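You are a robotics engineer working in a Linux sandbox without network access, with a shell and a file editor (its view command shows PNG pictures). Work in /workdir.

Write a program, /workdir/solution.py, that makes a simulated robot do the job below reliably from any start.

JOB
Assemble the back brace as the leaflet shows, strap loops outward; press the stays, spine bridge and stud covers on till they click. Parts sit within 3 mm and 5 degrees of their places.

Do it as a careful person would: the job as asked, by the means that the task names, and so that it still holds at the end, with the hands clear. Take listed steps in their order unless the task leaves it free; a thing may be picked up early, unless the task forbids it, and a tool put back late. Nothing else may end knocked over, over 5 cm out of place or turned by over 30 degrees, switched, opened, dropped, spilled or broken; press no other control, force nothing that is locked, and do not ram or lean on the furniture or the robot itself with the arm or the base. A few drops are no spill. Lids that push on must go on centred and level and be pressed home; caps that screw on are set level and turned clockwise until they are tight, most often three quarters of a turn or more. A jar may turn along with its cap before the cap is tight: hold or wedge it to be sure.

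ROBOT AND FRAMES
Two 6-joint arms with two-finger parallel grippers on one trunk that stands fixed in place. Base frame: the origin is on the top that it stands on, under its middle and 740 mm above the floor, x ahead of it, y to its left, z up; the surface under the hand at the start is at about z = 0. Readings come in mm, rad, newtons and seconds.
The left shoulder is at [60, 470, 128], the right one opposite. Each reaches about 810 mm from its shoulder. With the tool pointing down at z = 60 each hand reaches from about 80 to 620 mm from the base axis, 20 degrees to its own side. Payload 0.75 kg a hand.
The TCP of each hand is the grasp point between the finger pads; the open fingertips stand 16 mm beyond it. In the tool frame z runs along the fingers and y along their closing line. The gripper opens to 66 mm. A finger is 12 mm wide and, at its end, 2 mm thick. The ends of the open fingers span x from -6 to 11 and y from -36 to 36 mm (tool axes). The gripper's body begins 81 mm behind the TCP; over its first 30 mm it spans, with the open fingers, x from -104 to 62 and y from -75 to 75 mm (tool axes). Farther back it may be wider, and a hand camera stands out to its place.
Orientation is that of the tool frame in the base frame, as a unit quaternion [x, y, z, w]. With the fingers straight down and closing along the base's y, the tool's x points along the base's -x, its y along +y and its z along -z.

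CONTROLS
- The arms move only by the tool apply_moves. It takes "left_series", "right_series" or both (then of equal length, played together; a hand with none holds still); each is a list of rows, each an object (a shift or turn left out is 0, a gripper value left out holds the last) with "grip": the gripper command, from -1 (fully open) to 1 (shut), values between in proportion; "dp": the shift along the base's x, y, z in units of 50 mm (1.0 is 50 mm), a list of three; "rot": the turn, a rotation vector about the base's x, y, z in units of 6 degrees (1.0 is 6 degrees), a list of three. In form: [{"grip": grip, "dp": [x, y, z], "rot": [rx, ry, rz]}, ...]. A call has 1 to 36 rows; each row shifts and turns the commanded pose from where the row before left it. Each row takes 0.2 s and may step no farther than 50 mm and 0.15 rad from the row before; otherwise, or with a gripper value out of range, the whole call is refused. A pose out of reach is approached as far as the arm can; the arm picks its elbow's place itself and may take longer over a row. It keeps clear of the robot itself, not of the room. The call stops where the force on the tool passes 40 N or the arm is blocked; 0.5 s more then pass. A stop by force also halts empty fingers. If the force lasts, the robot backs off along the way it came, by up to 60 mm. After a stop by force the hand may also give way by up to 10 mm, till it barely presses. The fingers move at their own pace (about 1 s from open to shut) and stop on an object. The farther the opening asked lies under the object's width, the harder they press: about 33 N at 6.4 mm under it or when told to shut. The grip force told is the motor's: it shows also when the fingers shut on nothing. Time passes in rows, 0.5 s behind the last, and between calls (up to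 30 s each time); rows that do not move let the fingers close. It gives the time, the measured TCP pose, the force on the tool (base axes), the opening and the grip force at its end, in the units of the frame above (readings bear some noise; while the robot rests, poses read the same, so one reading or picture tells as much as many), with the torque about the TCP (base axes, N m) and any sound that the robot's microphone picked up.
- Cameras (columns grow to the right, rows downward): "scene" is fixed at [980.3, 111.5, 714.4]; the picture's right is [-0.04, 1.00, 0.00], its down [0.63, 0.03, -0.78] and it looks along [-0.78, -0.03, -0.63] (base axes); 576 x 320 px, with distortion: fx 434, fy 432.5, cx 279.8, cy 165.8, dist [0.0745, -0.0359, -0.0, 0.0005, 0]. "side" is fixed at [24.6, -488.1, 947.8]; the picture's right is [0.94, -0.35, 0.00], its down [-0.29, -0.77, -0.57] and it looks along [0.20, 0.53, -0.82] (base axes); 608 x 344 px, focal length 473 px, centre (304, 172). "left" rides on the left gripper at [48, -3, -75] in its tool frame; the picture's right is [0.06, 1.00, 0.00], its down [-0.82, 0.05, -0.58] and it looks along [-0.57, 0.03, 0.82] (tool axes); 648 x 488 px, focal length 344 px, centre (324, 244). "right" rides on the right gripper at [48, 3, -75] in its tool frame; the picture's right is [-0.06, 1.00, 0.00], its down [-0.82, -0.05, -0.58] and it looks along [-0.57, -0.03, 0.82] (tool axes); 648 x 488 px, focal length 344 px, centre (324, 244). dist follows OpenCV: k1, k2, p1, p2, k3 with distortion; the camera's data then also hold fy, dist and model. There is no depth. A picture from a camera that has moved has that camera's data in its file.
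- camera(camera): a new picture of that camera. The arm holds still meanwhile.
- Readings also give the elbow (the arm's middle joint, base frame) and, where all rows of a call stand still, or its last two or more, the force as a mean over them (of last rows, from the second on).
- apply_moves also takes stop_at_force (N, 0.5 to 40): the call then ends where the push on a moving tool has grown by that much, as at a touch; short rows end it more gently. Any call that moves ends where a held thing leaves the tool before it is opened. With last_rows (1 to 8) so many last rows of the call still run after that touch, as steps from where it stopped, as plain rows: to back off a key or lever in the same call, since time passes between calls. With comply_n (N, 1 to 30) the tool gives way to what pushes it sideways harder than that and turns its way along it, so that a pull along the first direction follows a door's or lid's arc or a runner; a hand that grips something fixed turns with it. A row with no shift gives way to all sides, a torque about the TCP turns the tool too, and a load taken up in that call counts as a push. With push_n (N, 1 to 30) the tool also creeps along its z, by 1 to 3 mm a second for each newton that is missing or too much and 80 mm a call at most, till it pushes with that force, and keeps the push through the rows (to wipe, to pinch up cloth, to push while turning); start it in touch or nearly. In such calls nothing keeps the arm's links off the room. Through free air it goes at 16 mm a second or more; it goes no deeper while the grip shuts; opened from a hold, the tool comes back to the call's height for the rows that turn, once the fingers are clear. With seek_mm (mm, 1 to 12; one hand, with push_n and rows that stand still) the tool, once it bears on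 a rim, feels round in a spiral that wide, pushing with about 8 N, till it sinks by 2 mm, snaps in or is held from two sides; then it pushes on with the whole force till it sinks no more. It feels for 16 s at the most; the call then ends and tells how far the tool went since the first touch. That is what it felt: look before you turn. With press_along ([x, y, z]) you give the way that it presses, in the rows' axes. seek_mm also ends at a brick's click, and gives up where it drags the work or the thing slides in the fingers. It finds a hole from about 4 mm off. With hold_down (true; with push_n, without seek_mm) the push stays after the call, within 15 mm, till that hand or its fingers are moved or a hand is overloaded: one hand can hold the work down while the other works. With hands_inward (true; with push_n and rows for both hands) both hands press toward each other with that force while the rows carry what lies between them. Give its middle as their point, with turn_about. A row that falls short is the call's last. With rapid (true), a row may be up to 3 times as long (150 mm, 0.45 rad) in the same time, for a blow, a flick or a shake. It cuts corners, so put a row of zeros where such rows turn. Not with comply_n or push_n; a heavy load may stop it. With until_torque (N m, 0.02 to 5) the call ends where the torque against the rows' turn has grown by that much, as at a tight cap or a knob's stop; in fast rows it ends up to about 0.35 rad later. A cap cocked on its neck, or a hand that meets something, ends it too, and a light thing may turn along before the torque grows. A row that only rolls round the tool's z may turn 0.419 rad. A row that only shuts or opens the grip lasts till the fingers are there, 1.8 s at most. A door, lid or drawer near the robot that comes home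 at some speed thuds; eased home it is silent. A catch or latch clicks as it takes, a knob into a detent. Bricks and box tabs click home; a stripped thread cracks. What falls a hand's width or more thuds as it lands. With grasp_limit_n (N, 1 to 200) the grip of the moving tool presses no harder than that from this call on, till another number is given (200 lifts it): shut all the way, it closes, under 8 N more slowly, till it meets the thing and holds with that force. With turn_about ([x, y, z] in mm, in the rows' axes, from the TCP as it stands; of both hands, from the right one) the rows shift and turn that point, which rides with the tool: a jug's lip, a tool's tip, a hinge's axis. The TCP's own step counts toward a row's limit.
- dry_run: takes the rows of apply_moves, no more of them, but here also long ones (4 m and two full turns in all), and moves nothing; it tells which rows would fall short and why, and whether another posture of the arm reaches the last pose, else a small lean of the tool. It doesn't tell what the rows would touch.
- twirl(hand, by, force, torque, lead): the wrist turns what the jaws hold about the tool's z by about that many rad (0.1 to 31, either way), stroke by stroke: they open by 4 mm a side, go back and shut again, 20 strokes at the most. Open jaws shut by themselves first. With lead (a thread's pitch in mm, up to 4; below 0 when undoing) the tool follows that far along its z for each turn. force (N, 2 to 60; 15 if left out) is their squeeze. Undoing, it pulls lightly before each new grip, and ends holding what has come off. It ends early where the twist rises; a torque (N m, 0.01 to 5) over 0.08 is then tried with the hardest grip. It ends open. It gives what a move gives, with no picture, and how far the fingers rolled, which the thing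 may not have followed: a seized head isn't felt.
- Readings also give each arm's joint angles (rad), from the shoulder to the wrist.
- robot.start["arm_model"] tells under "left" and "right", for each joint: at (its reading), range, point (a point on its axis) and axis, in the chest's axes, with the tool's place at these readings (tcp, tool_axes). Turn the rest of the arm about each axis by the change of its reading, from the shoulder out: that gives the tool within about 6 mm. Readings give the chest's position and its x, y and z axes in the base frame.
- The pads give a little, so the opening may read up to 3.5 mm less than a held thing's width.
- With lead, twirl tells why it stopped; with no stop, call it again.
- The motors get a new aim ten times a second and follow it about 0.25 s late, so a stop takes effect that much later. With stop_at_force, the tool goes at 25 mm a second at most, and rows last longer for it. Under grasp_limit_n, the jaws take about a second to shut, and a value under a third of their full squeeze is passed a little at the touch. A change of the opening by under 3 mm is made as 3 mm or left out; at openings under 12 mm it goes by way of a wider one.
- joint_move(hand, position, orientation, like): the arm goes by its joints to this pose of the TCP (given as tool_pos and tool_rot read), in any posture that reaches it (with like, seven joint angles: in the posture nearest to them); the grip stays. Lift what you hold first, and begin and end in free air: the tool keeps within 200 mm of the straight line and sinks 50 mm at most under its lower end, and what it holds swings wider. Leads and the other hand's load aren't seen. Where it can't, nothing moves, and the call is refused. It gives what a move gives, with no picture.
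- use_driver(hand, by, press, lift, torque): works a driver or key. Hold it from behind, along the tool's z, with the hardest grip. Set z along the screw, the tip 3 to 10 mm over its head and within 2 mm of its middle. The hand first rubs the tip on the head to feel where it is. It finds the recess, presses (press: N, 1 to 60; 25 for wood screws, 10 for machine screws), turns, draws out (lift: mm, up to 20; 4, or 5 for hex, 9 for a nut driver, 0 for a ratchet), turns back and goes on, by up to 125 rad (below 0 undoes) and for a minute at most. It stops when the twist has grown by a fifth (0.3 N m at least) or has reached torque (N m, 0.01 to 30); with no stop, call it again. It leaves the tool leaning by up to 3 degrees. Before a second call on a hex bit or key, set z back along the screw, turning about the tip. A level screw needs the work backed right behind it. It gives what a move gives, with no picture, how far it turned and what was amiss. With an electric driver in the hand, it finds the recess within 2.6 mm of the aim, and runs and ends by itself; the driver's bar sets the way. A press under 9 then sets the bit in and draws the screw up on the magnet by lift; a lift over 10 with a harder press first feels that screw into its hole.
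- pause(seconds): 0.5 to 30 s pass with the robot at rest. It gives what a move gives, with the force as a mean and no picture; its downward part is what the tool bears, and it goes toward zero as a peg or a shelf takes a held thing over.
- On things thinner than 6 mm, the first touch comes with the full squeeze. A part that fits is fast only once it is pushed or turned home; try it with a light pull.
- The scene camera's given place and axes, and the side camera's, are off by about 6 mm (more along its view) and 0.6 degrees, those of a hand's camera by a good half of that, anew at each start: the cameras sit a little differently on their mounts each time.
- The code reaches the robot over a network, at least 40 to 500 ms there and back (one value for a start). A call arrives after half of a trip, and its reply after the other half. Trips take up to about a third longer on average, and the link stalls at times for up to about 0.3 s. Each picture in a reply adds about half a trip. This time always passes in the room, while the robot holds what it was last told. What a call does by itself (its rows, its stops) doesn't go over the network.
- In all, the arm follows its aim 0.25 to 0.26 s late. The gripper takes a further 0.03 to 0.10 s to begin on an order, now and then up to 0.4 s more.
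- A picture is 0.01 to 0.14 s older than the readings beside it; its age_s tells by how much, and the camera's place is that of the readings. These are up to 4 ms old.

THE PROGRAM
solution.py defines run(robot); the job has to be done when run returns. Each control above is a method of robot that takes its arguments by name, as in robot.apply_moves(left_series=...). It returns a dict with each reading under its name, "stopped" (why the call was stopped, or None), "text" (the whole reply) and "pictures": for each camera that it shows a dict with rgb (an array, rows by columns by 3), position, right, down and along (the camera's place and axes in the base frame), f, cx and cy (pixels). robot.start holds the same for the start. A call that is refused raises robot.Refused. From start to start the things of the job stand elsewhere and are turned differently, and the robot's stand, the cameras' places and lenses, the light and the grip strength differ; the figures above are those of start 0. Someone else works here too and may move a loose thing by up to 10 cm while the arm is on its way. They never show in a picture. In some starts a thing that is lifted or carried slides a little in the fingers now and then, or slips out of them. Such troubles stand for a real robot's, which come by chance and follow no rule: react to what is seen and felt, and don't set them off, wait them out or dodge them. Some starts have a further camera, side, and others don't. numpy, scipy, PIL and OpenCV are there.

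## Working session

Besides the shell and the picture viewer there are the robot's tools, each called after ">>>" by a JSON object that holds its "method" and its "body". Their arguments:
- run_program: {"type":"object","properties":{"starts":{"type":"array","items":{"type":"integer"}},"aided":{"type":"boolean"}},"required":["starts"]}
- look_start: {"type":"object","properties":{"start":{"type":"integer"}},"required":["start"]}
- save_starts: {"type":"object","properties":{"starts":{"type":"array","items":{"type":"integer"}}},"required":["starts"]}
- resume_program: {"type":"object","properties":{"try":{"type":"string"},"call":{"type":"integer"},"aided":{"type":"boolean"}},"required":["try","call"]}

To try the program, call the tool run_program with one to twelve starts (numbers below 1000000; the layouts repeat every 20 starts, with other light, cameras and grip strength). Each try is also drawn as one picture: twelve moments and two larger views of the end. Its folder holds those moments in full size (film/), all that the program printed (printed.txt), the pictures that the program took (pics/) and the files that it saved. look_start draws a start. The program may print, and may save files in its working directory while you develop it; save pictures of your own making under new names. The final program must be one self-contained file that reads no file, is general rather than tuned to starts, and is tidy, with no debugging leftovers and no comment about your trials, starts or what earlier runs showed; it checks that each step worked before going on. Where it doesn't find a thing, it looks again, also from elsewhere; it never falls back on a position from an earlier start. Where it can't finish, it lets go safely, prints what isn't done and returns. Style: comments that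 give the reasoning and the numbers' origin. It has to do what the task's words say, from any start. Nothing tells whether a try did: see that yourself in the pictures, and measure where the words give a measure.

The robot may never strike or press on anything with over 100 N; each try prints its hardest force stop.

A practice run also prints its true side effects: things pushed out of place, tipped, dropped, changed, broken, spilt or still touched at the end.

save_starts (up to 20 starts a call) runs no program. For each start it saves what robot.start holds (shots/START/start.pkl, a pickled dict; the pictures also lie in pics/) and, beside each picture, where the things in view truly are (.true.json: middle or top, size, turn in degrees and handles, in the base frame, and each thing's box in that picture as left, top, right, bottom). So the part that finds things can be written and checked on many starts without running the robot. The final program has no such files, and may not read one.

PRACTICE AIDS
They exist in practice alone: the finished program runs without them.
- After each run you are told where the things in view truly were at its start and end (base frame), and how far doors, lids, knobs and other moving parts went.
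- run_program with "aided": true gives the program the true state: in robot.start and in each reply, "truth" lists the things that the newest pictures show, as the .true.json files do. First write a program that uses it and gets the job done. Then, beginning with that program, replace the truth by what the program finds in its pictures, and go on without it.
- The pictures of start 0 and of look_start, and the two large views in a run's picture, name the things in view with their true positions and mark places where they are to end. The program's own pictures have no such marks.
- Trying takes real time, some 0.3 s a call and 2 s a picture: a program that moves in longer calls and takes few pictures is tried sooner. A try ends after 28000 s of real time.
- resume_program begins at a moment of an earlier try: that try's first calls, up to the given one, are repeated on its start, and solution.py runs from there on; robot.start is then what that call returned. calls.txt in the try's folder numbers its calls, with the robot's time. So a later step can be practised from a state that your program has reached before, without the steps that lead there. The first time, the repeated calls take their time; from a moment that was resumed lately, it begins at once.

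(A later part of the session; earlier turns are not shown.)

```bash
cd /workdir; cat src/i_plan.py; sed -n 1,250p src/j_job.py
```

```text
# ----------------------------------------------------------------------------------------------
# Planning: which hand takes a part, where, and at what lean.
# ----------------------------------------------------------------------------------------------

PITCHES = np.array([0, 10, -10, 18, -18, 26, 34]) * DEG  # a lean lengthens the reach
RELEASE = 7.0  # mm by which the jaws open beyond a part
# A tumbled part is taken at a lean one way and set down at a lean the other way.  The camera stays
# 15 mm off the table at 50 degrees, the housing on the other side at 35; the part falls the last 5.
TURNING = ((0, 50 * DEG), (np.pi, -35 * DEG))  # yaw and pitch
QUARTER = 85 * DEG


class Grip:
    """A way for the fingers to be at a kind of part; tool is the tool's pose in the part's frame."""

    def __init__(self, spot, opening, yaw, pitch, cost):
        axes = leaning(yaw, pitch)
        # A leaning fingertip reaches lowest with one corner of its 10 mm wide end.
        self.toe = TIP - 5 * np.sign(axes[2, 0].round(2)) * X
        self.tool = pose(spot + Z * (axes @ (TIP - self.toe))[2] - axes @ TIP, axes)
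        self.opening, self.width = opening, opening - RELEASE
        self.drop = max(2 - spot[2], 0)  # it is let go this much early, to keep the tips 2 mm off the ground
        self.cost = cost + (pitch / (20 * DEG)) ** 2 + (spot[0] / 50) ** 2
        self.label = (round(spot[0]), float(spot[2]), round(yaw / DEG), round(pitch / DEG))  #DEBUG


def grips_for(kind):
    """Ways to hold it between the fingers."""
    leans = list(itertools.product((0, np.pi) if kind.turns == 1 else (0,), PITCHES)) + list(TURNING if kind.turned else ())
    return [Grip(np.array([x, 0, depth]), width + RELEASE, yaw, pitch, 2 * kind.depths.index(depth))
            for (x, width), depth, (yaw, pitch) in itertools.product(kind.grips, kind.depths, leans)]


def touches_for(kind):
    """Ways to have the fingertips 1 mm over its top: apart where it is wide enough, which steadies
    it and leaves room for post or pin, and with their lowest corners on its middle."""
    touches = []
    for quarter, pitch in itertools.product(range({0: 1, 1: 4, 2: 2}[kind.turns]), PITCHES):
        touch = Grip(Z * (kind.size[2] + 1), 22 if kind.size[1 - quarter % 2] > 30 else 0, quarter * np.pi / 2, pitch, 0)
        touch.tool[:2, 3] -= apply(touch.tool, touch.toe)[:2]
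        touches.append(touch)
    return touches


def ways(arm, poses, grips, room, entry=None):
    """For each grip with which the arm can take a part at one of the poses, or with an entry given
    put it there: a cost, the best of the poses, and the room that the fingers have."""
    found = {}
    for grip in grips:
        hand, options = hand_at(grip.opening), []
        for T in poses:
            tool = T @ grip.tool if entry is None else raised(T @ grip.tool, grip.drop)
            stretch = max(arm.stretch(tool), arm.stretch(raised(tool, (entry or 0) + RUN_IN)))
            margin = room.margin(apply(tool, hand)) if stretch < WRIST_REACH else 0
            if margin:
                out = unit((tool[:3, 3] - arm.shoulder())[:2])
                options.append(((max(stretch - 530, 0) / 25) ** 2 + 9 / margin + 0.3 * (tool[:2, 0] @ out), T, margin))
        for option in sorted(options, key=lambda option: option[0]):
            tool = option[1] @ grip.tool
            if arm.reaches(tool) and arm.reaches(arm.hover(tool) if entry is None else raised(tool, entry + RUN_IN)):
                found[grip] = option
                break
    return found


class Transfer:
    """One hand's way of taking a part from one pose to another."""

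    def __init__(self, arm, grip, start, end):
        self.arm, self.grip = arm, grip
        self.cost = grip.cost + start[0] + end[0]
        self.start, self.margin, self.end = start[1], start[2], end[1]


def cheapest(arm, starts, ends):
    transfers = [Transfer(arm, grip, starts[grip], ends[grip]) for grip in starts if grip in ends]
    return min(transfers, key=lambda transfer: transfer.cost, default=None)


def free_spots(kind, room, near):
    """Level, empty places for a part, those first that lie nearest to all the given points."""
    length, width, _ = kind.size
    border = np.array([length / 2 + 8, width / 2 + 8]) + 16 * (kind is CARRIER or bool(kind.turned))  # for a loop, or to roll
    patch = np.stack(np.meshgrid(*(np.linspace(-b, b, int(b) + 1) for b in border), 0), -1).reshape(-1, 3)
    grid = itertools.product(np.arange(-330, 0, 12), np.arange(-300, 301, 12))
    for x, y in sorted(grid, key=lambda spot: np.linalg.norm(np.array(near)[:, :2] - spot, axis=1).max()):
        for yaw in np.array([90, 0, 45, 135] if kind.turns else [0]) * DEG:
            heights = room.heights[cells(apply(level(x, y, 0, yaw), patch))]
            if np.ptp(heights) < 0.1 and heights[0] < BOARD_TOP + 0.1:
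                yield level(x, y, heights[0], yaw)


def turned_poses(arm, kind, room):
    """Poses for a tumbled part after its quarter turn, on the open board in front of the arm."""
    spots = itertools.islice(free_spots(kind, room, [(-110, arm.side * 190)]), 0, 60, 12)
    return [spot @ level(0, 0, 0, yaw) @ kind.shape.tipped(QUARTER) for spot in spots for yaw in np.arange(0, 360, 15) * DEG]


def plan(arms, part, place, room, grips):
    """The next transfer of the part, and whether it ends at the place, or for a tumbled part in a
    quarter turn.  Where no one grip serves at both ends, the part is first laid down where the
    other hand, or another grip, can take it."""
    kind = part.kind
    starts = {arm: ways(arm, kind.alike(part.pose), grips, room) for arm in arms}
    if kind.turned:
        ends = {arm: ways(arm, turned_poses(arm, kind, room), grips[-len(TURNING):], room, 0) for arm in arms}
    else:
        ends = {arm: ways(arm, kind.alike(place), grips, room, kind.entry) for arm in arms}
    if not any(ends.values()):
        raise Trouble(f"there is no room for the hand where the {kind.name} has to go")
    options = [(transfer.cost, transfer, True) for arm in arms if (transfer := cheapest(arm, starts[arm], ends[arm]))]
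    if any(starts.values()) and min((option[0] for option in options), default=99) > 14:
        near = [(-110, 0)] if kind.turned else [arm.shoulder() for arm in arms]
        for spot in itertools.islice(free_spots(kind, room, near), 0, 120, 3):
            puts = {arm: ways(arm, kind.alike(spot), starts[arm], room, 0) for arm in arms}
            takes = {arm: ways(arm, kind.alike(spot), ends[arm], room) for arm in arms}
            legs = [min(filter(None, transfers), key=lambda transfer: transfer.cost, default=None) for transfers in
                    ([cheapest(arm, starts[arm], puts[arm]) for arm in arms], [cheapest(arm, takes[arm], ends[arm]) for arm in arms])]
            if all(legs):
                options.append((legs[0].cost + legs[1].cost + 2, legs[0], False))
                if len(options) > 6:
                    break
    return min(options, key=lambda option: option[0])[1:] if options else (None, False)


def plan_touch(arms, part, room, touches, shift=np.zeros(3)):
    """The arm, touch and tool pose with which to bear on the part's top, there and after the shift."""
    options = []
    for arm in arms:
        for touch, (cost, alike, _) in ways(arm, part.kind.alike(part.pose), touches, room).items():
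            end = pose(shift) @ alike @ touch.tool
            if arm.reaches(end) and room.margin(apply(end, hand_at(touch.opening))):
                options.append((cost + touch.cost, arm, touch, alike))
    return min(options, key=lambda option: option[0])[1:] if options else None


def plan_drag(arms, part, room):
    """For a part that lies too close to something to be gripped: the shortest shift over free ground
    that gives the fingers room, and the touch that drags it there."""
    kind = part.kind
    below = apply(part.pose, underside(kind))
    grips = [grip for grip in grips_for(kind) if grip.cost < 2]
    angles = yaw_of(part.pose) + np.arange(0, 360, 30) * DEG
    for wanted, distance, angle in itertools.product(room.MARGINS[:0:-1], (30, 45, 60, 90, 120), angles):
        shift = rot(Z * angle) @ X * distance
        way = below + unit(shift) * np.arange(8, distance + 12, 4)[:, None, None]
        if (room.heights[cells(way)] < way[..., 2] + 3.5).all():  # a fitted height is good to 2 mm
            found = [ways(arm, kind.alike(pose(shift) @ part.pose), grips, room) for arm in arms]
            if any(option[2] >= wanted for options in found for option in options.values()):
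                if touch := plan_touch(arms, part, room, touches_for(kind), shift):
                    return touch, shift
    return None

# ----------------------------------------------------------------------------------------------
# The job.
# ----------------------------------------------------------------------------------------------

ORIGIN = np.eye(4)
# Where to aim on the next try if a part has come down on top of its guide.  The guides take in
# misses of about 1.3 mm, and the arm's scatter alone makes a second try at the middle worthwhile.
RETRIES = 1.2 * np.array([(0, 0), (0, 0), (1, 0), (-1, 0), (0, 1), (0, -1), (2, 0), (-2, 0), (0, 0)])


class Job:
    def __init__(self, robot):
        self.robot = robot  #DEBUG
        self.arms = [Arm(robot, hand) for hand in ("left", "right")]
        self.random = np.random.default_rng(1)
        self.ground = stamped(np.zeros(MAP_CELLS, np.float32), [(JIG, ORIGIN), (PANEL, ORIGIN)])
        self.tall = np.zeros(MAP_CELLS, np.float32)
        self.panel = ORIGIN  # it has up to a millimetre of play in its jig
        self.loose, self.fitted = [], {}  # fitted: the part for each finished step's number
        self.suspects = []  # spots at which a part was thought to be but could not be taken
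        self.busy = None  # the arm that is not parked

    # What is where.

    def parts(self, but=None):
        return [part for part in self.loose + list(self.fitted.values()) if part is not but]

    def undone(self):
        return [number for number in range(len(STEPS)) if number not in self.fitted]

    def bodies(self, but=None):
        return [(PANEL, self.panel)] + [part.body for part in self.parts(but)]

    def room(self, but=None):
        return Room(stamped(np.maximum(self.ground, self.tall), [part.body for part in self.parts(but)]))

    def look(self, arm):
        view = arm.look()
        self.debug_view(view)  #DEBUG
        return view

    # Getting about.

    def park(self, arm):
        arm.follow([arm.solve(arm.base @ pose((230, arm.side * 400, 260), leaning(-arm.side * 20 * DEG)))], opening=FULL_OPENING)

    def use(self, arm):
        """Only one hand is over the work at a time."""
        if self.busy not in (None, arm):
            self.withdraw(self.busy)
            self.park(self.busy)
        self.busy = arm

    def off_mast(self, arm, T):
        """T, moved ahead till the hand can turn all round without meeting the mast."""
        x, y, _ = apply(inv(arm.stand()), T[:3, 3])
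        return pose(X * max(np.sqrt(max(190 ** 2 - y ** 2, 0)) - x, 0)) @ T

    def rise(self, arm, height):
        """The first 20 mm are straight up, out of whatever is round the fingers."""
        now = arm.tool()
        if apply(now, TIP)[2] < height - 3:
            first = arm.straight(arm.overhead(now, min(height, apply(now, TIP)[2] + 20)), pitch=7)
            arm.follow(first + [arm.solve(arm.overhead(now, height), first[-1])], rest=0, shift=20.0)

    def withdraw(self, arm):
        """Up and away from the mast: from there the hand can go anywhere."""
        self.rise(arm, 150)
        clear = arm.overhead(self.off_mast(arm, arm.tool()), 150)
        if np.linalg.norm(gap(clear, arm.tool())[:2]) > 5:
            arm.slide(clear, rest=0)

    def travel(self, arm, goal, load=np.zeros((0, 3)), opening=None):
        """Takes the hand to the goal on the lowest level on which the way is free, so that a part
        that slips out has not far to fall.  The load is points of that part, in the tool frame."""
        self.use(arm)
        room, now = self.room(), arm.tool()
        points = np.vstack([hand_at(max(arm.opening, opening or 0)), load])
        last = arm.solve(goal)
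        for height, detour in itertools.product((55, 80, 125, 150, 180), (False, True)):
            up, over = (arm.overhead(T, height) for T in (now, goal))
            path = [arm.solve(up, arm.joints), arm.solve(over, last)]
            if detour:
                path[1:1] = [arm.solve(arm.overhead(self.off_mast(arm, T), height), near) for T, near in zip((up, over), path)]
            stations = np.vstack([np.linspace(a, b, int(np.abs(b - a).max() / 0.02) + 2) for a, b in zip(path, path[1:])])
            ends = min(room.margin(apply(T, points), above=10) for T in (up, over))
            within = all(arm.chain.within(joints, 0.03) for joints in path[1:-1])
            if ends and within and all(room.margin(apply(arm.tool(joints), points), above=10) >= ends for joints in stations):
                break
        self.debug_say(arm, f"travel {height} {detour}") if height > 55 or detour else None  #DEBUG
        self.rise(arm, height)
        lower = gap(over, goal)[2] > 2
        arm.follow(path[1:], opening=opening, rest=1 if lower else 2)
        if arm.astray:
            arm.take_aim()
            arm.follow(path[-1:], rest=2)
        if lower:
            arm.slide(goal, rest=2)

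    # Calibrating and surveying.

    def sight_panel(self, view):
        fit, camera = view.arm.sight(view)
        if fit.seen > 50 and fit.support > 0.7:
            view.arm.learn(view, fit, camera)

    def telling_view(self, arm, like):
        """Of 60 poses from which the camera sees the panel, the one that tells most about the arm."""
        options = []
        for _ in range(5000):
            yaw, pitch, roll, x, y, distance = self.random.uniform((-170, -20, -25, -50, -20, 160), (60, 35, 25, 30, 80, 260))
            axes = leaning(arm.side * yaw * DEG, pitch * DEG) @ rot(X * roll * DEG)
            # The middle of the strip that the fingers leave free lies 14 degrees off the tool's axis.
            eye = np.array([x, arm.side * y, PANEL_TOP]) - axes @ unit([-0.25, 0, 1]) * distance
            tool = pose(eye - axes @ arm.finger_mount[:3, 3], axes)
            if tool[2, 3] > 95 and -190 < tool[0, 3] < 20 and arm.reaches(tool):
                joints = arm.solve(tool)
                camera, rates = arm.camera(joints)
                pixels = Edges(like, PANEL, ORIGIN, camera=camera).rates(camera[:3, 3])[:, :6]
                information = pixels.T @ pixels
                information = np.linalg.solve(np.eye(6) + information @ arm.UNEXPLAINED, information)
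                gain = np.linalg.slogdet(np.eye(6) + information @ rates @ arm.covariance @ rates.T)[1]
                options.append((gain * (len(pixels) > 150), joints))
            if len(options) == 60:
                break
        return max(options, key=lambda option: option[0])[1]

    def calibrate(self, arm):
        """Finds the panel, and learns the arm's errors from six more views of it."""
        self.use(arm)
        for x, y, yaw in ((340, 100, 55), (300, 170, 90), (340, 170, 20), (240, 100, 40), (320, 300, 90)):
            arm.follow([arm.solve(pose((x, arm.side * y, 215), leaning(-arm.side * yaw * DEG, 5 * DEG)))], rest=2)
            view = self.look(arm)
            found = find_panel(view)
            if found:
                break
        else:
            raise Trouble("the panel is not to be seen")
        panel = view.camera @ inv(found[1])
        arm.base = inv(level(*panel[:2, 3], 0, yaw_of(panel)))
        arm.learn(view, *found)
        for _ in range(6):
            arm.follow([self.telling_view(arm, view)], rest=2)
            view = self.look(arm)
            self.sight_panel(view)

    def sweep(self, arm, variation=np.zeros(2)):
        """Five views that cover the arm's half of the table; each shows a strip 145 mm wide."""
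        self.use(arm)
        self.withdraw(arm)
        views = []
        for y, z, pitch in ((110, 205, 8), (190, 235, 0), (300, 235, 0), (410, 235, 0), (520, 235, 0)):
            spot = np.array([295, y, z]) + np.r_[variation, 0]
            tool = arm.base @ pose(spot * [1, arm.side, 1], leaning(-arm.side * 90 * DEG, pitch * DEG))
            arm.follow([arm.solve(tool)], opening=FULL_OPENING, rest=2)
            views.append(self.look(arm))
            self.debug_mark(survey=True)  #DEBUG
        return views

    def take_stock(self, views):
        """Finds everything afresh, beginning where it was last seen or was meant to go."""
        shoulders = [arm.chain.shoulder for arm in self.arms]
        self.tall = tall_things(self.arms[0].stand(), shoulders, find_basket(views))

        def refit(part, *sigmas):
            spot = part.pose[:3, 3]
            return Fit(nearest(views, spot), part.kind.shape, part.pose, doubt(part.pose, sigmas), around(self.parts(part), spot))

        def exposed(part):
            return not any(other.top > part.top + 3 and covered(part.pose[:3, 3], other) for other in self.fitted.values())

        doubted = [number for number, part in self.fitted.items()
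                   if not part.kind.clicks and exposed(part) and not refit(part, 0.7, 0.7, 0.3, 0.3, 0.3, 0.5).good]
        search = Search(views, [STEPS[number][0] for number in self.undone() + doubted], list(self.fitted.values()), self.suspects)
        for kind, place in (STEPS[number] for number in self.undone()[:1]):
            search.offer(kind, refit(Part(kind, self.panel @ place), 4, 1.5, kind.entry / 4, 1, 2, 1.5))
        for part in self.loose:
            search.offer(part.kind, refit(part, 2, 2, 0.2, 0.2, 0.2, 2))
        self.loose = search.found
        search.comb(stamped(self.ground, self.bodies()[1:]), self.tall)
        # A fitted part may merely lie in shadow.  It has come off only if one too many lies about.
        for number in doubted:
            kind = STEPS[number][0]
            if sum(part.kind.upright is kind for part in self.loose) > sum(STEPS[other][0] is kind for other in self.undone()):
                del self.fitted[number]
        self.debug_stock()  #DEBUG

    def survey(self, views=()):
        """Looks the table over, and again from farther out and in for as long as a part is missing."""
        for ahead in (0, 80, -60):
            if ahead or not views:
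                variation = self.random.uniform((-20, 0), (20, 50)) + [ahead, 0]
                arms = sorted(self.arms, key=lambda arm: arm is not self.busy)
                views = [*views] + [view for arm in arms for view in self.sweep(arm, variation)]
            self.take_stock(views)
            if len(self.loose) == len(self.undone()):
                break

    # Taking a part.

    def approach(self, arm, part, tool, opening, shift=2.5):
        """Hovers over a part and looks at it, since it may have been moved.  The tool's pose is given
        for where the part was last seen, and returned for where it is now."""
        hover = arm.hover(tool)
        wide = self.room().margin(apply(hover, hand_at(FULL_OPENING)), above=10) == Room.MARGINS[-1]
        self.travel(arm, hover, opening=FULL_OPENING if wide else opening)
        view, others = self.look(arm), self.bodies(part)
        # One view alone could take a shadow's edge for the part's, so the old pose has the first say.
        for reach in (0.8, shift):
            kind, fit = fit_stance([view], part.kind, *part.pose[:2, 3], yaw_of(part.pose), stamped(self.ground, others[1:]),
                                   others, shift=reach, turn=reach * 0.75, before=part.pose)
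            if fit.quality > 0.8:
                break
        self.debug_fit("lying", part.pose, fit, view)  #DEBUG
        if not fit.good:
            self.suspects.append(part.pose[:3, 3])
            raise Trouble(f"the {part.kind.name} is no longer where it was")
        if kind is not part.kind or kind.turns and abs(gap(fit.pose, part.pose)[5]) > 15 * DEG:
            part.kind, part.pose = kind, fit.pose
            raise Trouble(f"the {kind.name} lies otherwise than it seemed to")
        tool, part.pose = fit.pose @ inv(part.pose) @ tool, fit.pose
        if arm.stretch(raised(tool, RUN_IN)) > WRIST_REACH + 6:
            raise Trouble(f"the {part.kind.name} has got out of reach")
        self.travel(arm, raised(tool, RUN_IN), opening=opening)
        return tool

    def check_width(self, arm, grip, part):
        if not -4 < arm.opening - grip.width < 1:  # the pads give by up to 3.5 mm
            raise Trouble(f"the {part.kind.name} is not between the fingers")

    def pick(self, part, transfer):
        """Returns the part's pose in the tool frame."""
        arm, grip = transfer.arm, transfer.grip
        opening = grip.opening + (5 if transfer.margin == Room.MARGINS[-1] else 0)
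        part.pose = transfer.start
        target = self.approach(arm, part, transfer.start @ grip.tool, opening)
        for _ in range(3):  # now and then a joint sticks on the way down and takes the fingers aside
            miss = arm.settle(target)
            self.debug_say(arm, "down", miss)  #DEBUG
            if np.hypot(*miss[:2]) < 2 or miss[2] < -3:
                break
        if np.abs(miss).max() > 3:
            raise Trouble(f"the fingers met something on the way down to the {part.kind.name}")
        arm.jaws(0)
        self.debug_say(arm, "shut")  #DEBUG
        if arm.opening < 2:
            self.suspects.append(part.pose[:3, 3])
        self.check_width(arm, grip, part)
        # Shutting brings the part into the middle between the pads, and square with them.
```

```bash
cd /workdir; sed -n 250,500p src/j_job.py; cat dev/harness.py; cat dev/stub.sh
```

```text
        # Shutting brings the part into the middle between the pads, and square with them.
        off = gap(inv(arm.tool()) @ target @ inv(grip.tool), inv(grip.tool))
        return nudged(inv(grip.tool), off * [1, 0, 1, 0, 1, 0])

    def drag(self, part):
        """Draws a part into the open under the fingertips."""
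        found = plan_drag(self.arms, part, self.room(part))
        if not found:
            self.suspects.append(part.pose[:3, 3])
            raise Trouble(f"the fingers cannot get at the {part.kind.name}")
        (arm, touch, alike), shift = found
        self.debug_say(arm, f"drag {touch.label} {shift}")  #DEBUG
        target = self.approach(arm, part, alike @ touch.tool, touch.opening)
        arm.jaws(touch.opening)
        arm.lower(raised(target, -1), touch.toe)
        start, joints = arm.tool(), arm.joints
        for share in np.arange(0, 1.7, 5 / np.linalg.norm(shift)):  # the soft arm trails the farther, the harder it drags
            joints = arm.solve(pose(shift * share) @ start, joints)
            arm.push(joints, 8)
            went = gap(arm.tool(), start)[:3] * [1, 1, 0]
            self.debug_say(arm, "dragged", went)  #DEBUG
            if went @ shift > shift @ shift:
                break
        arm.relax()
        part.pose = pose(went) @ part.pose
        self.approach(arm, part, pose(went) @ target, touch.opening, shift=6.0)

    # Putting it on.

    def see_held(self, view, part, held):
        """The part's pose in the tool frame.  The pads fix it sideways; between them it may have slid
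        or swung.  Of a stay just one end shows, which is too little to follow a large slide by; such
        a stay misses its pocket and is picked up anew."""
        tool = view.arm.tool(view.joints)
        sigmas = (0.7, 0.15, 0.6, 0.4, 1, 0.3) if part.kind.tint == WHITE else (3, 0.25, 3, 0.7, 5, 0.6)
        lever = shifting(tool[:3, 3], (tool @ held)[:3, 3])
        fit = Fit([view], part.kind.shape, tool @ held, lever @ doubt(tool, sigmas, apply(tool, TIP)) @ lever.T)
        self.debug_fit("held", tool @ held, fit, view)  #DEBUG
        return inv(tool) @ fit.pose if fit.good else held

    def see_place(self, view, kind, place, held):
        """How what carries a place is shifted: the carrier under a pulley, else the panel."""
        fit = Fit([view], PANEL, self.panel, doubt(self.panel, (0.8, 0.8, 0.2, 0.05, 0.05, 0.3)), self.bodies()[1:] + [held])
        self.debug_fit("panel", self.panel, fit, view, False)  #DEBUG
        if fit.seen > 30 and fit.support > 0.7:
            self.panel = level(*fit.pose[:2, 3], 0, yaw_of(fit.pose))
        if kind is not PULLEY:
            return self.panel
        number = next(n for n, (other, T) in enumerate(STEPS) if other is CARRIER and T[1, 3] == place[1, 3])
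        carrier, seat = self.fitted[number], self.panel @ STEPS[number][1]
        fit = Fit([view], CARRIER.shape, seat, doubt(seat, (0.6, 0.6, 0.2, 0.2, 0.1, 0.5)), self.bodies(carrier) + [held])
        self.debug_fit("carrier", seat, fit, view, False)  #DEBUG
        carrier.pose = level(*fit.pose[:2, 3], seat[2, 3], yaw_of(fit.pose)) if fit.good else seat
        return carrier.pose @ inv(STEPS[number][1])

    def let_go(self, arm, grip):
        arm.relax()
        arm.jaws(grip.opening)
        self.rise(arm, HOVER)

    def put(self, part, transfer, held, final):
        """Lowers the part onto its guide, or onto a free spot, and lets go of it there."""
        arm, grip, kind = transfer.arm, transfer.grip, part.kind
        entry, end = kind.entry if final else 0, transfer.end
        self.travel(arm, raised(end @ inv(held), entry + RUN_IN), apply(held, kind.shape.hull))
        self.forget_clicks()
        for retry in RETRIES if final else RETRIES[:2]:
            self.check_width(arm, grip, part)
            if not kind.turned:  # at so large a lean there is no room to make up for a swing in the fingers
                view = self.look(arm)
                held = self.see_held(view, part, held)
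            if final:
                end = self.see_place(view, kind, transfer.end, (kind.shape, arm.tool() @ held)) @ transfer.end
            along = 2.5 if kind.tint == WHITE else 1  # a stay's pocket takes in more that way, and it is seen less well
            target = end @ pose((retry[0] * along, retry[1], 0)) @ inv(held)
            if arm.stretch(raised(target, entry + RUN_IN)) > WRIST_REACH + 6 or tilt_of(held @ grip.tool) > 15 * DEG:
                raise Trouble(f"the {kind.name} has slid too far in the fingers")
            # The fingertips stop short of the ground if the part sits higher in them than planned.
            stop = max(grip.drop + (apply(grip.tool, grip.toe) - apply(inv(held), grip.toe))[2], 0) if grip.drop else 0
            height = arm.lower(target, held[:3, 3], entry, stop)
            self.debug_say(arm, f"lowered {height:.1f}")  #DEBUG
            if height < max(entry / 2, stop + 2):
                part.pose = end
                return self.let_go(arm, grip)
            arm.slide(raised(target, entry + RUN_IN), rest=2, shift=12.0)
        raise Trouble(f"the {kind.name} would not go on")

    def carry(self, part, transfer, final):
        """A part that is still in the hand when something goes wrong is laid back where it was."""
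        arm, grip = transfer.arm, transfer.grip
        held = self.pick(part, transfer)
        self.loose.remove(part)
        try:
            self.put(part, transfer, held, final)
        except Trouble:
            if 3 < arm.opening < grip.opening - 2:
                self.travel(arm, raised(part.pose @ inv(held), RUN_IN), apply(held, part.kind.shape.hull))
                arm.lower(part.pose @ inv(held), stop=grip.drop and 1)
                self.let_go(arm, grip)
            raise
        finally:
            self.loose.append(part)

    def check_seated(self, arm, part, place):
        """Looks whether the part sits at its place; one that has yet to click stands a little proud."""
        arm.jaws(FULL_OPENING)
        view = self.look(arm)
        fit = Fit([view], part.kind.shape, part.pose, doubt(part.pose, (1, 1, 1.5, 1, 1, 0.7)), self.bodies(part))
        self.debug_fit("seated", part.pose, fit, view)  #DEBUG
        if not fit.good or not self.seated(Part(part.kind, fit.pose), place):
            raise Trouble(f"the {part.kind.name} does not sit at its place")

    def seated(self, part, place):
        if part.kind.turned:
            return False
        beside, above = part.kind.misfit(part.pose, self.panel @ place)
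        # A stay rides on its pocket's wall when it is 2.5 mm out; what is on a pin cannot be so far out.
        return beside < (2.5 if part.kind.tint == WHITE else 3.5) and above < (5 if part.kind.clicks else 3.5)

    def touch_for(self, part, tries):
        found = plan_touch(self.arms, part, self.room(), self.varied(touches_for(part.kind), tries))
        if not found:
            raise Trouble(f"the fingers cannot get on top of the {part.kind.name}")
        return found

    def press_home(self, part, tries):
        """Presses on the part's top, harder each time, till it clicks."""
        arm, touch, alike = self.touch_for(part, tries)
        target = raised(alike @ touch.tool, -1)
        self.travel(arm, raised(target, RUN_IN + 6), opening=touch.opening)
        arm.jaws(touch.opening)
        height = arm.lower(target, touch.toe, 3, -3)
        self.debug_say(arm, f"touch {arm.hand} {touch.label} {height:.1f}")  #DEBUG
        # Before it clicks a part stands up to 2 mm proud; a stay with one end beside its pocket, 2.7.
        if -2.4 < height < 2.2 + tries / 2 and not self.clicked():
            # The robot breaks off at 40 N, but a quarter of a second late; that is kept for a stiff part.
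            arm.press([12, 16, 20, 24, 27, 30, 32, 34, 34, 35, 35] + [48] * (tries > 0))
        self.debug_say(arm, "pushed", arm.miss(target, touch.toe))  #DEBUG
        arm.relax()
        self.rise(arm, HOVER)
        if not self.clicked():
            raise Trouble(f"the {part.kind.name} did not click")

    def forget_clicks(self):
        for arm in self.arms:
            arm.clicks = 0

    def clicked(self):
        return any(arm.clicks for arm in self.arms)

    def varied(self, grips, tries):
        """What went wrong once is tried in another way."""
        for grip in grips:
            grip.cost += self.random.uniform(0, 2 * tries)
        return grips

    def fit_part(self, number, tries):
        kind, place = STEPS[number]
        # A part that has fallen onto the panel is in the way and goes first.  Else parts from the left
        # go to the places on the left, which come first.
        part = max((part for part in self.loose if part.kind.upright is kind), default=None,
                   key=lambda part: (-min(np.linalg.norm(gap(part.pose, place)[:2]), 15), (np.abs(part.pose[:2, 3]) < 130).all(), part.pose[1, 3]))
        if part is None:
            raise Trouble(f"no {kind.name} is to be seen")
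        if self.seated(part, place):  # so says the survey, from afar
            arm, touch, alike = self.touch_for(part, tries)
            self.travel(arm, arm.hover(alike @ touch.tool))
            self.check_seated(arm, part, place)
        for _ in range(8):
            if self.seated(part, place):
                break
            transfer, final = plan(self.arms, part, place, self.room(part), self.varied(grips_for(part.kind), tries))
            self.debug_plan(number, part, transfer, final)  #DEBUG
            if transfer is None:
                self.drag(part)
            elif final and part.kind.turned:
                self.carry(part, transfer, False)
                part.kind, part.pose = part.kind.turned, part.pose @ inv(part.kind.shape.tipped(QUARTER))
            else:
                self.carry(part, transfer, final)
                if final:
                    self.check_seated(transfer.arm, part, place)
        else:
            raise Trouble(f"the {kind.name} could not be brought to its place")
        if kind.clicks:
            part.pose = self.panel @ place
            if not self.clicked():  # a soft catch takes as the part is set down
                self.press_home(part, tries)
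            self.forget_clicks()
        self.loose.remove(part)
        self.fitted[number] = part

    def begin(self):
        for arm in self.arms:
            self.park(arm)
        views = []
        for arm in self.arms:
            self.calibrate(arm)
            for view in self.sweep(arm):
                self.sight_panel(view)
                views.append(view)
        for view in views:
            view.camera = view.arm.camera(view.joints)[0]
        self.survey(views)

    def step(self, number):
        """Does that step, and first any before it that turn out to have come undone."""
        for tries in range(8):
            try:
                if tries:
                    self.free_hand()
                # The covers will hide the pulleys, so all is looked over once more before they go on.
                if tries or STEPS[number][0] is COVER and STEPS[number - 1][0] is PULLEY:
                    self.survey()
                while number not in self.fitted:
                    self.fit_part(self.undone()[0], tries)
                return
            except Trouble as trouble:
                print(f"Step {number + 1}: {trouble}.")
        raise Trouble(f"step {number + 1} failed eight times")

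    def free_hand(self):
        self.busy.relax()
        self.busy.jaws(min(self.busy.opening + RELEASE, FULL_OPENING))

    def finish(self):
        """Lets go, takes the hand clear of the work and tells what is left to do."""
        for move in (self.free_hand, lambda: self.withdraw(self.busy), lambda: self.park(self.busy)):
            with contextlib.suppress(Trouble):
                if self.busy:
                    move()
        left = [f"{STEPS[number][0].name} (step {number + 1})" for number in self.undone()]
        print("Not fitted: " + ", ".join(left) + "." if left else "The brace is assembled.")


def run(robot):
    job = Job(robot)
    try:
        job.begin()
        for number in range(len(STEPS)):
            job.step(number)
    except Trouble as trouble:
        print(f"Giving up: {trouble}.")
    finally:
        job.finish()
from exp import *
cv2.setNumThreads(1)
import exp,os,time,sys
LOG=open('log.txt','w',buffering=1) if '/runs/' in os.getcwd() else sys.stdout
import builtins,core
def print(*a): builtins.print(*a,file=LOG)
def both(*a): print(*a); builtins.print(*a)
def brief(*a):
    print(*a)
    if 'injected' not in str(a[0]): builtins.print(str(a[0])[:70])
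core.print=brief
Job.debug_plan=lambda self,n,p,t,final: print(n,p.kind.name+'*'*p.kind.stances.index(p.kind),p.pose[:3,3].round(),t and (t.arm.hand,t.grip.label,round(float(t.cost),1),final))
def dv(self,view):
    KEPT.append(keep(view)); KEPT[-1]['call']=self.robot.n; KEPT[-1]['bodies']=[(p.kind.name,p.pose) for p in self.parts()]; KEPT[-1]['rgb']=cv2.imencode('.png',view.rgb)[1]
    if not self.loose and not self.fitted: KEPT[-1]['view']=view
def dfit(self,what,T,fit,view,picture=True):
    d=inv(T)@fit.pose
    print('  ',what,f'#{len(KEPT)-1}',fit.count,round(fit.support,2),round(fit.weakest,2),pose6(d).round(1),'z %.1f'%fit.pose[2,3])
    KEPT[-1].setdefault('fits',[]).append((what,fit.pose,T))
    if picture: cv2.imwrite(f'fit_{len(KEPT)-1:03d}_{what}.jpg',draw(view,[fit],1.5))
Job.debug_view=dv; Job.debug_fit=dfit
Job.debug_mark=lambda self,**k: KEPT[-1].update(k)
TR=[]; OFFSET=[0]; import resource
Arm.debug_trace=lambda self,m: TR.append(m.round(1).tolist())
def dsay(self,a,t,miss=None):
    print('  ',t,f'@{self.robot.n}','z %.1f'%tip(a)[2],'F',a.force.round(0),'w',a.opening,'' if miss is None else miss.round(1),a.reply['stopped'] or '',a.reply.get('heard') or '',str(TR).replace(' ','') if TR else ''); TR.clear()
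Job.debug_say=dsay
Job.debug_stock=lambda self: print('   stock',len(self.loose),'of',19-len(self.fitted),[(p.kind.name[:1]+p.kind.name[-3:]+'*'*p.kind.stances.index(p.kind),*p.pose[:3,3].round().astype(int).tolist(),round(tilt_of(p.pose)/DEG)) for p in self.loose if not self.fitted or self.undone() and p.kind.upright is STEPS[self.undone()[0]][0]])
import core
NAMES={k:v for k,v in vars(core).items() if isinstance(v,(Kind,Shape))}
Rec.shapes={id(v):(v,k) for k,v in NAMES.items()}
def save(job):
    for j in KEPT:
        if 'view' in j: j['camera']=j.pop('view').camera
    pickle.dump(dict(views=KEPT,offset=OFFSET[0],stands=[a.stand() for a in job.arms]),open('views.pkl','wb'))
def ck(job,name):
    checkpoint(job.robot,name,job)
def load_ck(robot,run,name):
    import glob
    return restore(robot,glob.glob(f'/workdir/runs/{run}/ck_*_{name}.pkl')[0],NAMES)
DROP=dict(armed=False,done=set(),steps=(),rng=None)
_rows,_put=Arm.rows,Job.put
def rows(self,rows):
    side=np.linalg.norm(sum((np.array(r.get('dp',[0,0,0.]))[:2]*50 for r in rows),np.zeros(2)))
    if DROP['armed'] and side>50 and len(rows)>3:
        DROP['armed']=False; k=int(DROP['rng'].integers(len(rows)//4,len(rows)-1)); rows=[dict(r) for r in rows[:k+3]]
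        rows[k]['grip']=1-2*(self.opening+9)/66; _rows(self,rows); r=_rows(self,[{'grip':1}]); r['stopped']='injected'; return r
    return _rows(self,rows)
def put(self,part,transfer,held,final):
    n=self.undone()[0]
    if n in DROP['steps'] and n not in DROP['done']: DROP['done'].add(n); DROP['armed']=True
    try: return _put(self,part,transfer,held,final)
    finally: DROP['armed']=False
Arm.rows,Job.put=rows,put
def drive(robot,resume=None,until=19,drops=(),seed=0):
    DROP.update(steps=drops,rng=np.random.default_rng(int(abs(robot.start['left_tool_pos'][0])*10)+seed))
    t=time.process_time(); job=load_ck(Rec(robot),resume[0],f's{resume[1]}') if resume else Job(Rec(robot))
    OFFSET[0]=job.robot.n; job.__dict__.setdefault('suspects',[]); job.loose=list(job.loose)
    for a in job.arms: a.__dict__.setdefault('astray',False)
    try:
        if not resume: job.begin(); save(job)
        for n in range(resume[1] if resume else 0,until): ck(job,f's{n}'); job.step(n)
    except Trouble as e: both('GIVING UP',e)
    finally:
        job.finish()
        save(job); both('done',len(job.fitted),'cpu',round(time.process_time()-t),'MB',resource.getrusage(0).ru_maxrss//1024)
#!/bin/bash
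# usage: stub.sh [drive arguments]
printf "import sys; sys.path.insert(0,'/workdir/dev')\nfrom harness import *\ndef run(robot): drive(robot,$1)\n" > /workdir/solution.py
```

```bash
cd /workdir; python dev/brief.py 031_start12 | cut -c1-230 | head -90; cat dev/vw.py; cat dev/brief.py
```

```text
0  stock 19 of 19 [('pley',-268,13,0,0),('pley',-276,-149,0,0),('pley',-235,-240,0,0),('pley',-231,-57,0,0),('pley',-146,-240,9,0),('sdge',-155,0,16,0),
1 0 long stay [25. 366. 17.] ('left',(-22,2.5,0,0),3.3,True)
2  lying #24 188 1.0 1.0 [0.6 -0.3 -0.1 0. 0.2 0. ] z 17.2
3  down @66 [-0.2 -0.1 -0.3] 
5 Step 1: the left arm was stopped: stopped in row 4 (left hand): the held thing left the tool; the commanded pose is now the measured one.
6  stock 19 of 19 [('pley',-268,13,0,0),('pley',-276,-149,0,0),('pley',-235,-240,0,0),('pley',-231,-57,0,0),('pley',-146,-240,8,0),('sdge',-155,0,16,0),
7 0 long stay [21. 366. 17.] ('left',(-22,2.5,0,10),3.9,True)
8  lying #35 174 1.0 1.0 [0.2 -0.6 -0.3 0. -0.1 0. ] z 17.1
9  down @105 [-0.8 0.1 -0.1] 
11  held #36 143 0.72 0.46 [0.2 -0.1 0. 0.1 0. 0.3] z 42.8
13  lowered 0.9 @123 
14  seated #37 167 1.0 1.0 [0.6 -0.1 1.5 -0.1 0.4 0. ] z 14.5
15  touch left (0,9.0,0,0) 0.2 @142 snap 
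16  pushed @142 [-0. 0.3 -0.2] snap 
17 1 long stay [26. 277. 16.] ('left',(-22,2.5,0,10),3.6,True)
18  lying #38 174 1.0 1.0 [0. -0.1 0.6 0.1 0.2 0.1] z 17.0
19  down @154 [0.3 0.7 -0.6] 
21 Step 2: the left arm was stopped: stopped in row 4 (left hand): the held thing left the tool; the commanded pose is now the measured one.
22  stock 18 of 18 [('ltay',23,277,17,0)]
23 1 long stay [23. 277. 17.] ('left',(-36,2.5,0,0),4.2,True)
24  lying #49 191 1.0 1.0 [0.2 -0.2 0.2 0.1 0. 0. ] z 17.1
25  down @193 [-0.1 0.2 -0.1] 
27  held #50 174 0.7 0.51 [0.2 -0. 0.1 0.1 -0.2 0.4] z 45.7
29  lowered 1.1 @210 
30  seated #51 195 1.0 1.0 [0.6 -0.6 1.4 0. 0.6 -0.1] z 14.4
31  touch left (0,9.0,90,10) 1.0 @229 
32  pushed @231 [-0.4 -1. -0.1] snap 
33 2 short stay [25. 322. 17.] ('left',(0,2.5,0,0),3.1,True)
34  lying #52 147 1.0 1.0 [0.3 -0.1 0.1 0. 0.2 -0. ] z 17.1
35  down @243 [-0.5 -0.5 -0. ] 
37 Step 3: the left arm was stopped: injected.
38  stock 17 of 17 [('stay',26,234,17,0),('stay',45,262,17,0)]
39 2 short stay [45. 262. 17.] ('left',(-15,2.5,0,-10),3.6,True)
40  lying #63 169 0.95 0.85 [-0.1 -0.6 -0.4 0.1 0. 0.1] z 17.0
41  down @284 [0.3 -0.2 0.6] 
43  held #64 146 0.6 0.2 [0.6 -0.2 0.7 0. -1.5 0.2] z 47.3
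45  lowered 0.3 @299 
46  seated #65 182 0.98 0.94 [0.4 -0.1 0.1 -0.2 0.7 0.2] z 13.1
47  touch left (0,9.0,90,0) 0.1 @318 
48 Step 3: the left arm was stopped: stopped in row 4 (left hand): the force on the tool passed its limit at 43 N (the readings are from after the stop);
49  stock 17 of 17 [('stay',25,234,17,0),('stay',0,48,12,0)]
50  seated #76 188 1.0 1.0 [0.1 -0.2 -0.8 -0.3 0.5 -0.3] z 11.6
51  touch left (0,9.0,90,10) -0.1 @374 
52 Step 3: the left arm was stopped: stopped in row 2 (left hand): the force on the tool passed its limit at 43 N (the readings are from after the stop);
53  stock 17 of 17 [('stay',0,50,12,0),('stay',26,234,17,0)]
54  seated #87 160 1.0 1.0 [0.5 -0.7 0.5 0.1 0.4 -0. ] z 12.8
55  touch left (0,9.0,0,-10) -0.2 @428 
56 Step 3: the left arm was stopped: stopped in row 3 (left hand): the force on the tool passed its limit at 44 N (the readings are from after the stop);
57  stock 17 of 17 [('stay',0,49,12,0),('stay',25,234,17,0)]
58  seated #98 103 0.99 1.0 [1.6 -0.3 -0.1 0. -0.4 0.3] z 11.9
59  touch left (0,9.0,90,0) 0.0 @484 
60 Step 3: the left arm was stopped: stopped in row 4 (left hand): the force on the tool passed its limit at 42 N (the readings are from after the stop);
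61  stock 17 of 17 [('stay',0,49,12,0),('stay',25,234,17,0)]
62  seated #109 188 0.98 0.98 [1.4 -0.5 -0.7 -0.3 -0.2 -0.1] z 11.3
63  touch left (0,9.0,0,0) -0.0 @540 
64 Step 3: the left arm was stopped: stopped in row 5 (left hand): the force on the tool passed its limit at 43 N (the readings are from after the stop);
65  stock 17 of 17 [('stay',0,49,12,0),('stay',25,234,17,0)]
66  seated #120 103 0.98 1.0 [1.6 -0.6 -0.5 -0. -0.4 0.2] z 12.0
67  touch left (0,9.0,90,18) -0.1 @596 
68 Step 3: the left arm was stopped: stopped in row 3 (left hand): the force on the tool passed its limit at 45 N (the readings are from after the stop);
69  stock 17 of 17 [('stay',2,50,12,0),('stay',25,234,17,0)]
70 2 short stay [2. 50. 12.] ('left',(30,2.5,0,10),3.8,True)
71  lying #131 114 1.0 1.0 [-0.1 -0.7 -0. 0. 0.1 0.1] z 12.2
72  down @645 [0.5 -0.8 -0.5] 
74  held #132 83 0.54 0.15 [0.8 -0.3 -0.1 0.1 -1.2 0.3] z 45.7
76  lowered 0.3 @661 
77  seated #133 102 1.0 1.0 [0.2 -1.1 0. 0.2 0.3 0.1] z 13.0
78  touch left (0,9.0,90,10) -0.1 @680 
79 Step 3: the left arm was stopped: stopped in row 5 (left hand): the force on the tool passed its limit at 44 N (the readings are from after the stop);
80 GIVING UP step 3 failed eight times
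81 Not fitted: short stay (step 3),short stay (step 4),spine bridge (step 5),pulley carrier (step 6),pulley carrier (step 7),pulley (step 8),pulley (step
82 done 2 cpu 52 MB 344
# usage: vw.py RUN out cols scale idx...   (views by number in views.pkl; 'l' lists them)
import sys,pickle,cv2,numpy as np
sys.path.insert(0,'/workdir/dev')
V=pickle.load(open(f'/workdir/runs/{sys.argv[1]}/views.pkl','rb'))['views']
if sys.argv[2]=='l':
    print(' '.join(f"{i}{v['hand'][0]}{'s' if v.get('survey') else ''}@{v['call']}" for i,v in enumerate(V))); sys.exit()
cols,scale=int(sys.argv[3]),float(sys.argv[4]); ims=[]
for a in sys.argv[5:]:
    i=int(a); im=cv2.imdecode(V[i]['rgb'],1)[...,::-1].copy()
    im=cv2.resize(im,None,fx=scale,fy=scale,interpolation=cv2.INTER_CUBIC if scale>1 else cv2.INTER_AREA)
    cv2.putText(im,a,(4,14),0,0.5,(0,255,255),1); ims.append(im)
while len(ims)%cols: ims.append(np.zeros_like(ims[0]))
cv2.imwrite(sys.argv[2],np.vstack([np.hstack(ims[r:r+cols]) for r in range(0,len(ims),cols)]))
# usage: brief.py RUN [first_line last_line]
import sys,re
L=open(f'/workdir/runs/{sys.argv[1]}/log.txt').read().splitlines()
a,b=(int(sys.argv[2]),int(sys.argv[3])) if len(sys.argv)>2 else (0,999999)
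for i,l in enumerate(L):
    w=l.split()
    if not a<=i<=b or w[0] in('panel','carrier','shut','dragged'): continue
    l=re.sub(r'\[\[.*','',l); l=re.sub(r' +',' ',l).replace(', ',',').replace('[ ','[')
    if w[0] in('down','lowered','touch','pushed'): l=re.sub(r' z .*?w [\d.]+','',l)
    print(i,l[:150])
```

```bash
cd /workdir; python dev/vw.py 031_start12 /tmp/m.png 2 1.0 52 63 65 51; sed -n 44,50p runs/031_start12/log.txt | cut -c1-900
```

```text
   held #64 146 0.6 0.2 [ 0.6 -0.2  0.7  0.  -1.5  0.2] z 47.3
   panel #64 168 0.89 0.69 [-0.3 -0.3 -0.1 -0.  -0.  -0.1] z -0.1
   lowered 0.3 @299 z 15.9 F [ 1. -0.  5.] w 12.8    [[-0.4,-0.0,-6.5],[-0.0,-0.5,-3.9],[-0.2,-0.4,-1.4],[-0.4,-0.3,-0.3]]
   seated #65 182 0.98 0.94 [ 0.4 -0.1  0.1 -0.2  0.7  0.2] z 13.1
   touch left (0, 9.0, 90, 0) 0.1 @318 z 21.1 F [ 1. -2. 12.] w 22.1    [[0.1,0.5,-4.0],[0.2,0.5,-2.4],[-0.2,0.7,-0.1],[-0.3,0.7,-0.0],[-0.4,0.7,-0.0],[-0.4,0.8,-0.1]]
Step 3: the left arm was stopped: stopped in row 4 (left hand): the force on the tool passed its limit at 43 N (the readings are from after the stop); the commanded pose is now the measured one.
   stock 17 of 17 [('stay', 25, 234, 17, 0), ('stay', 0, 48, 12, 0)]
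```

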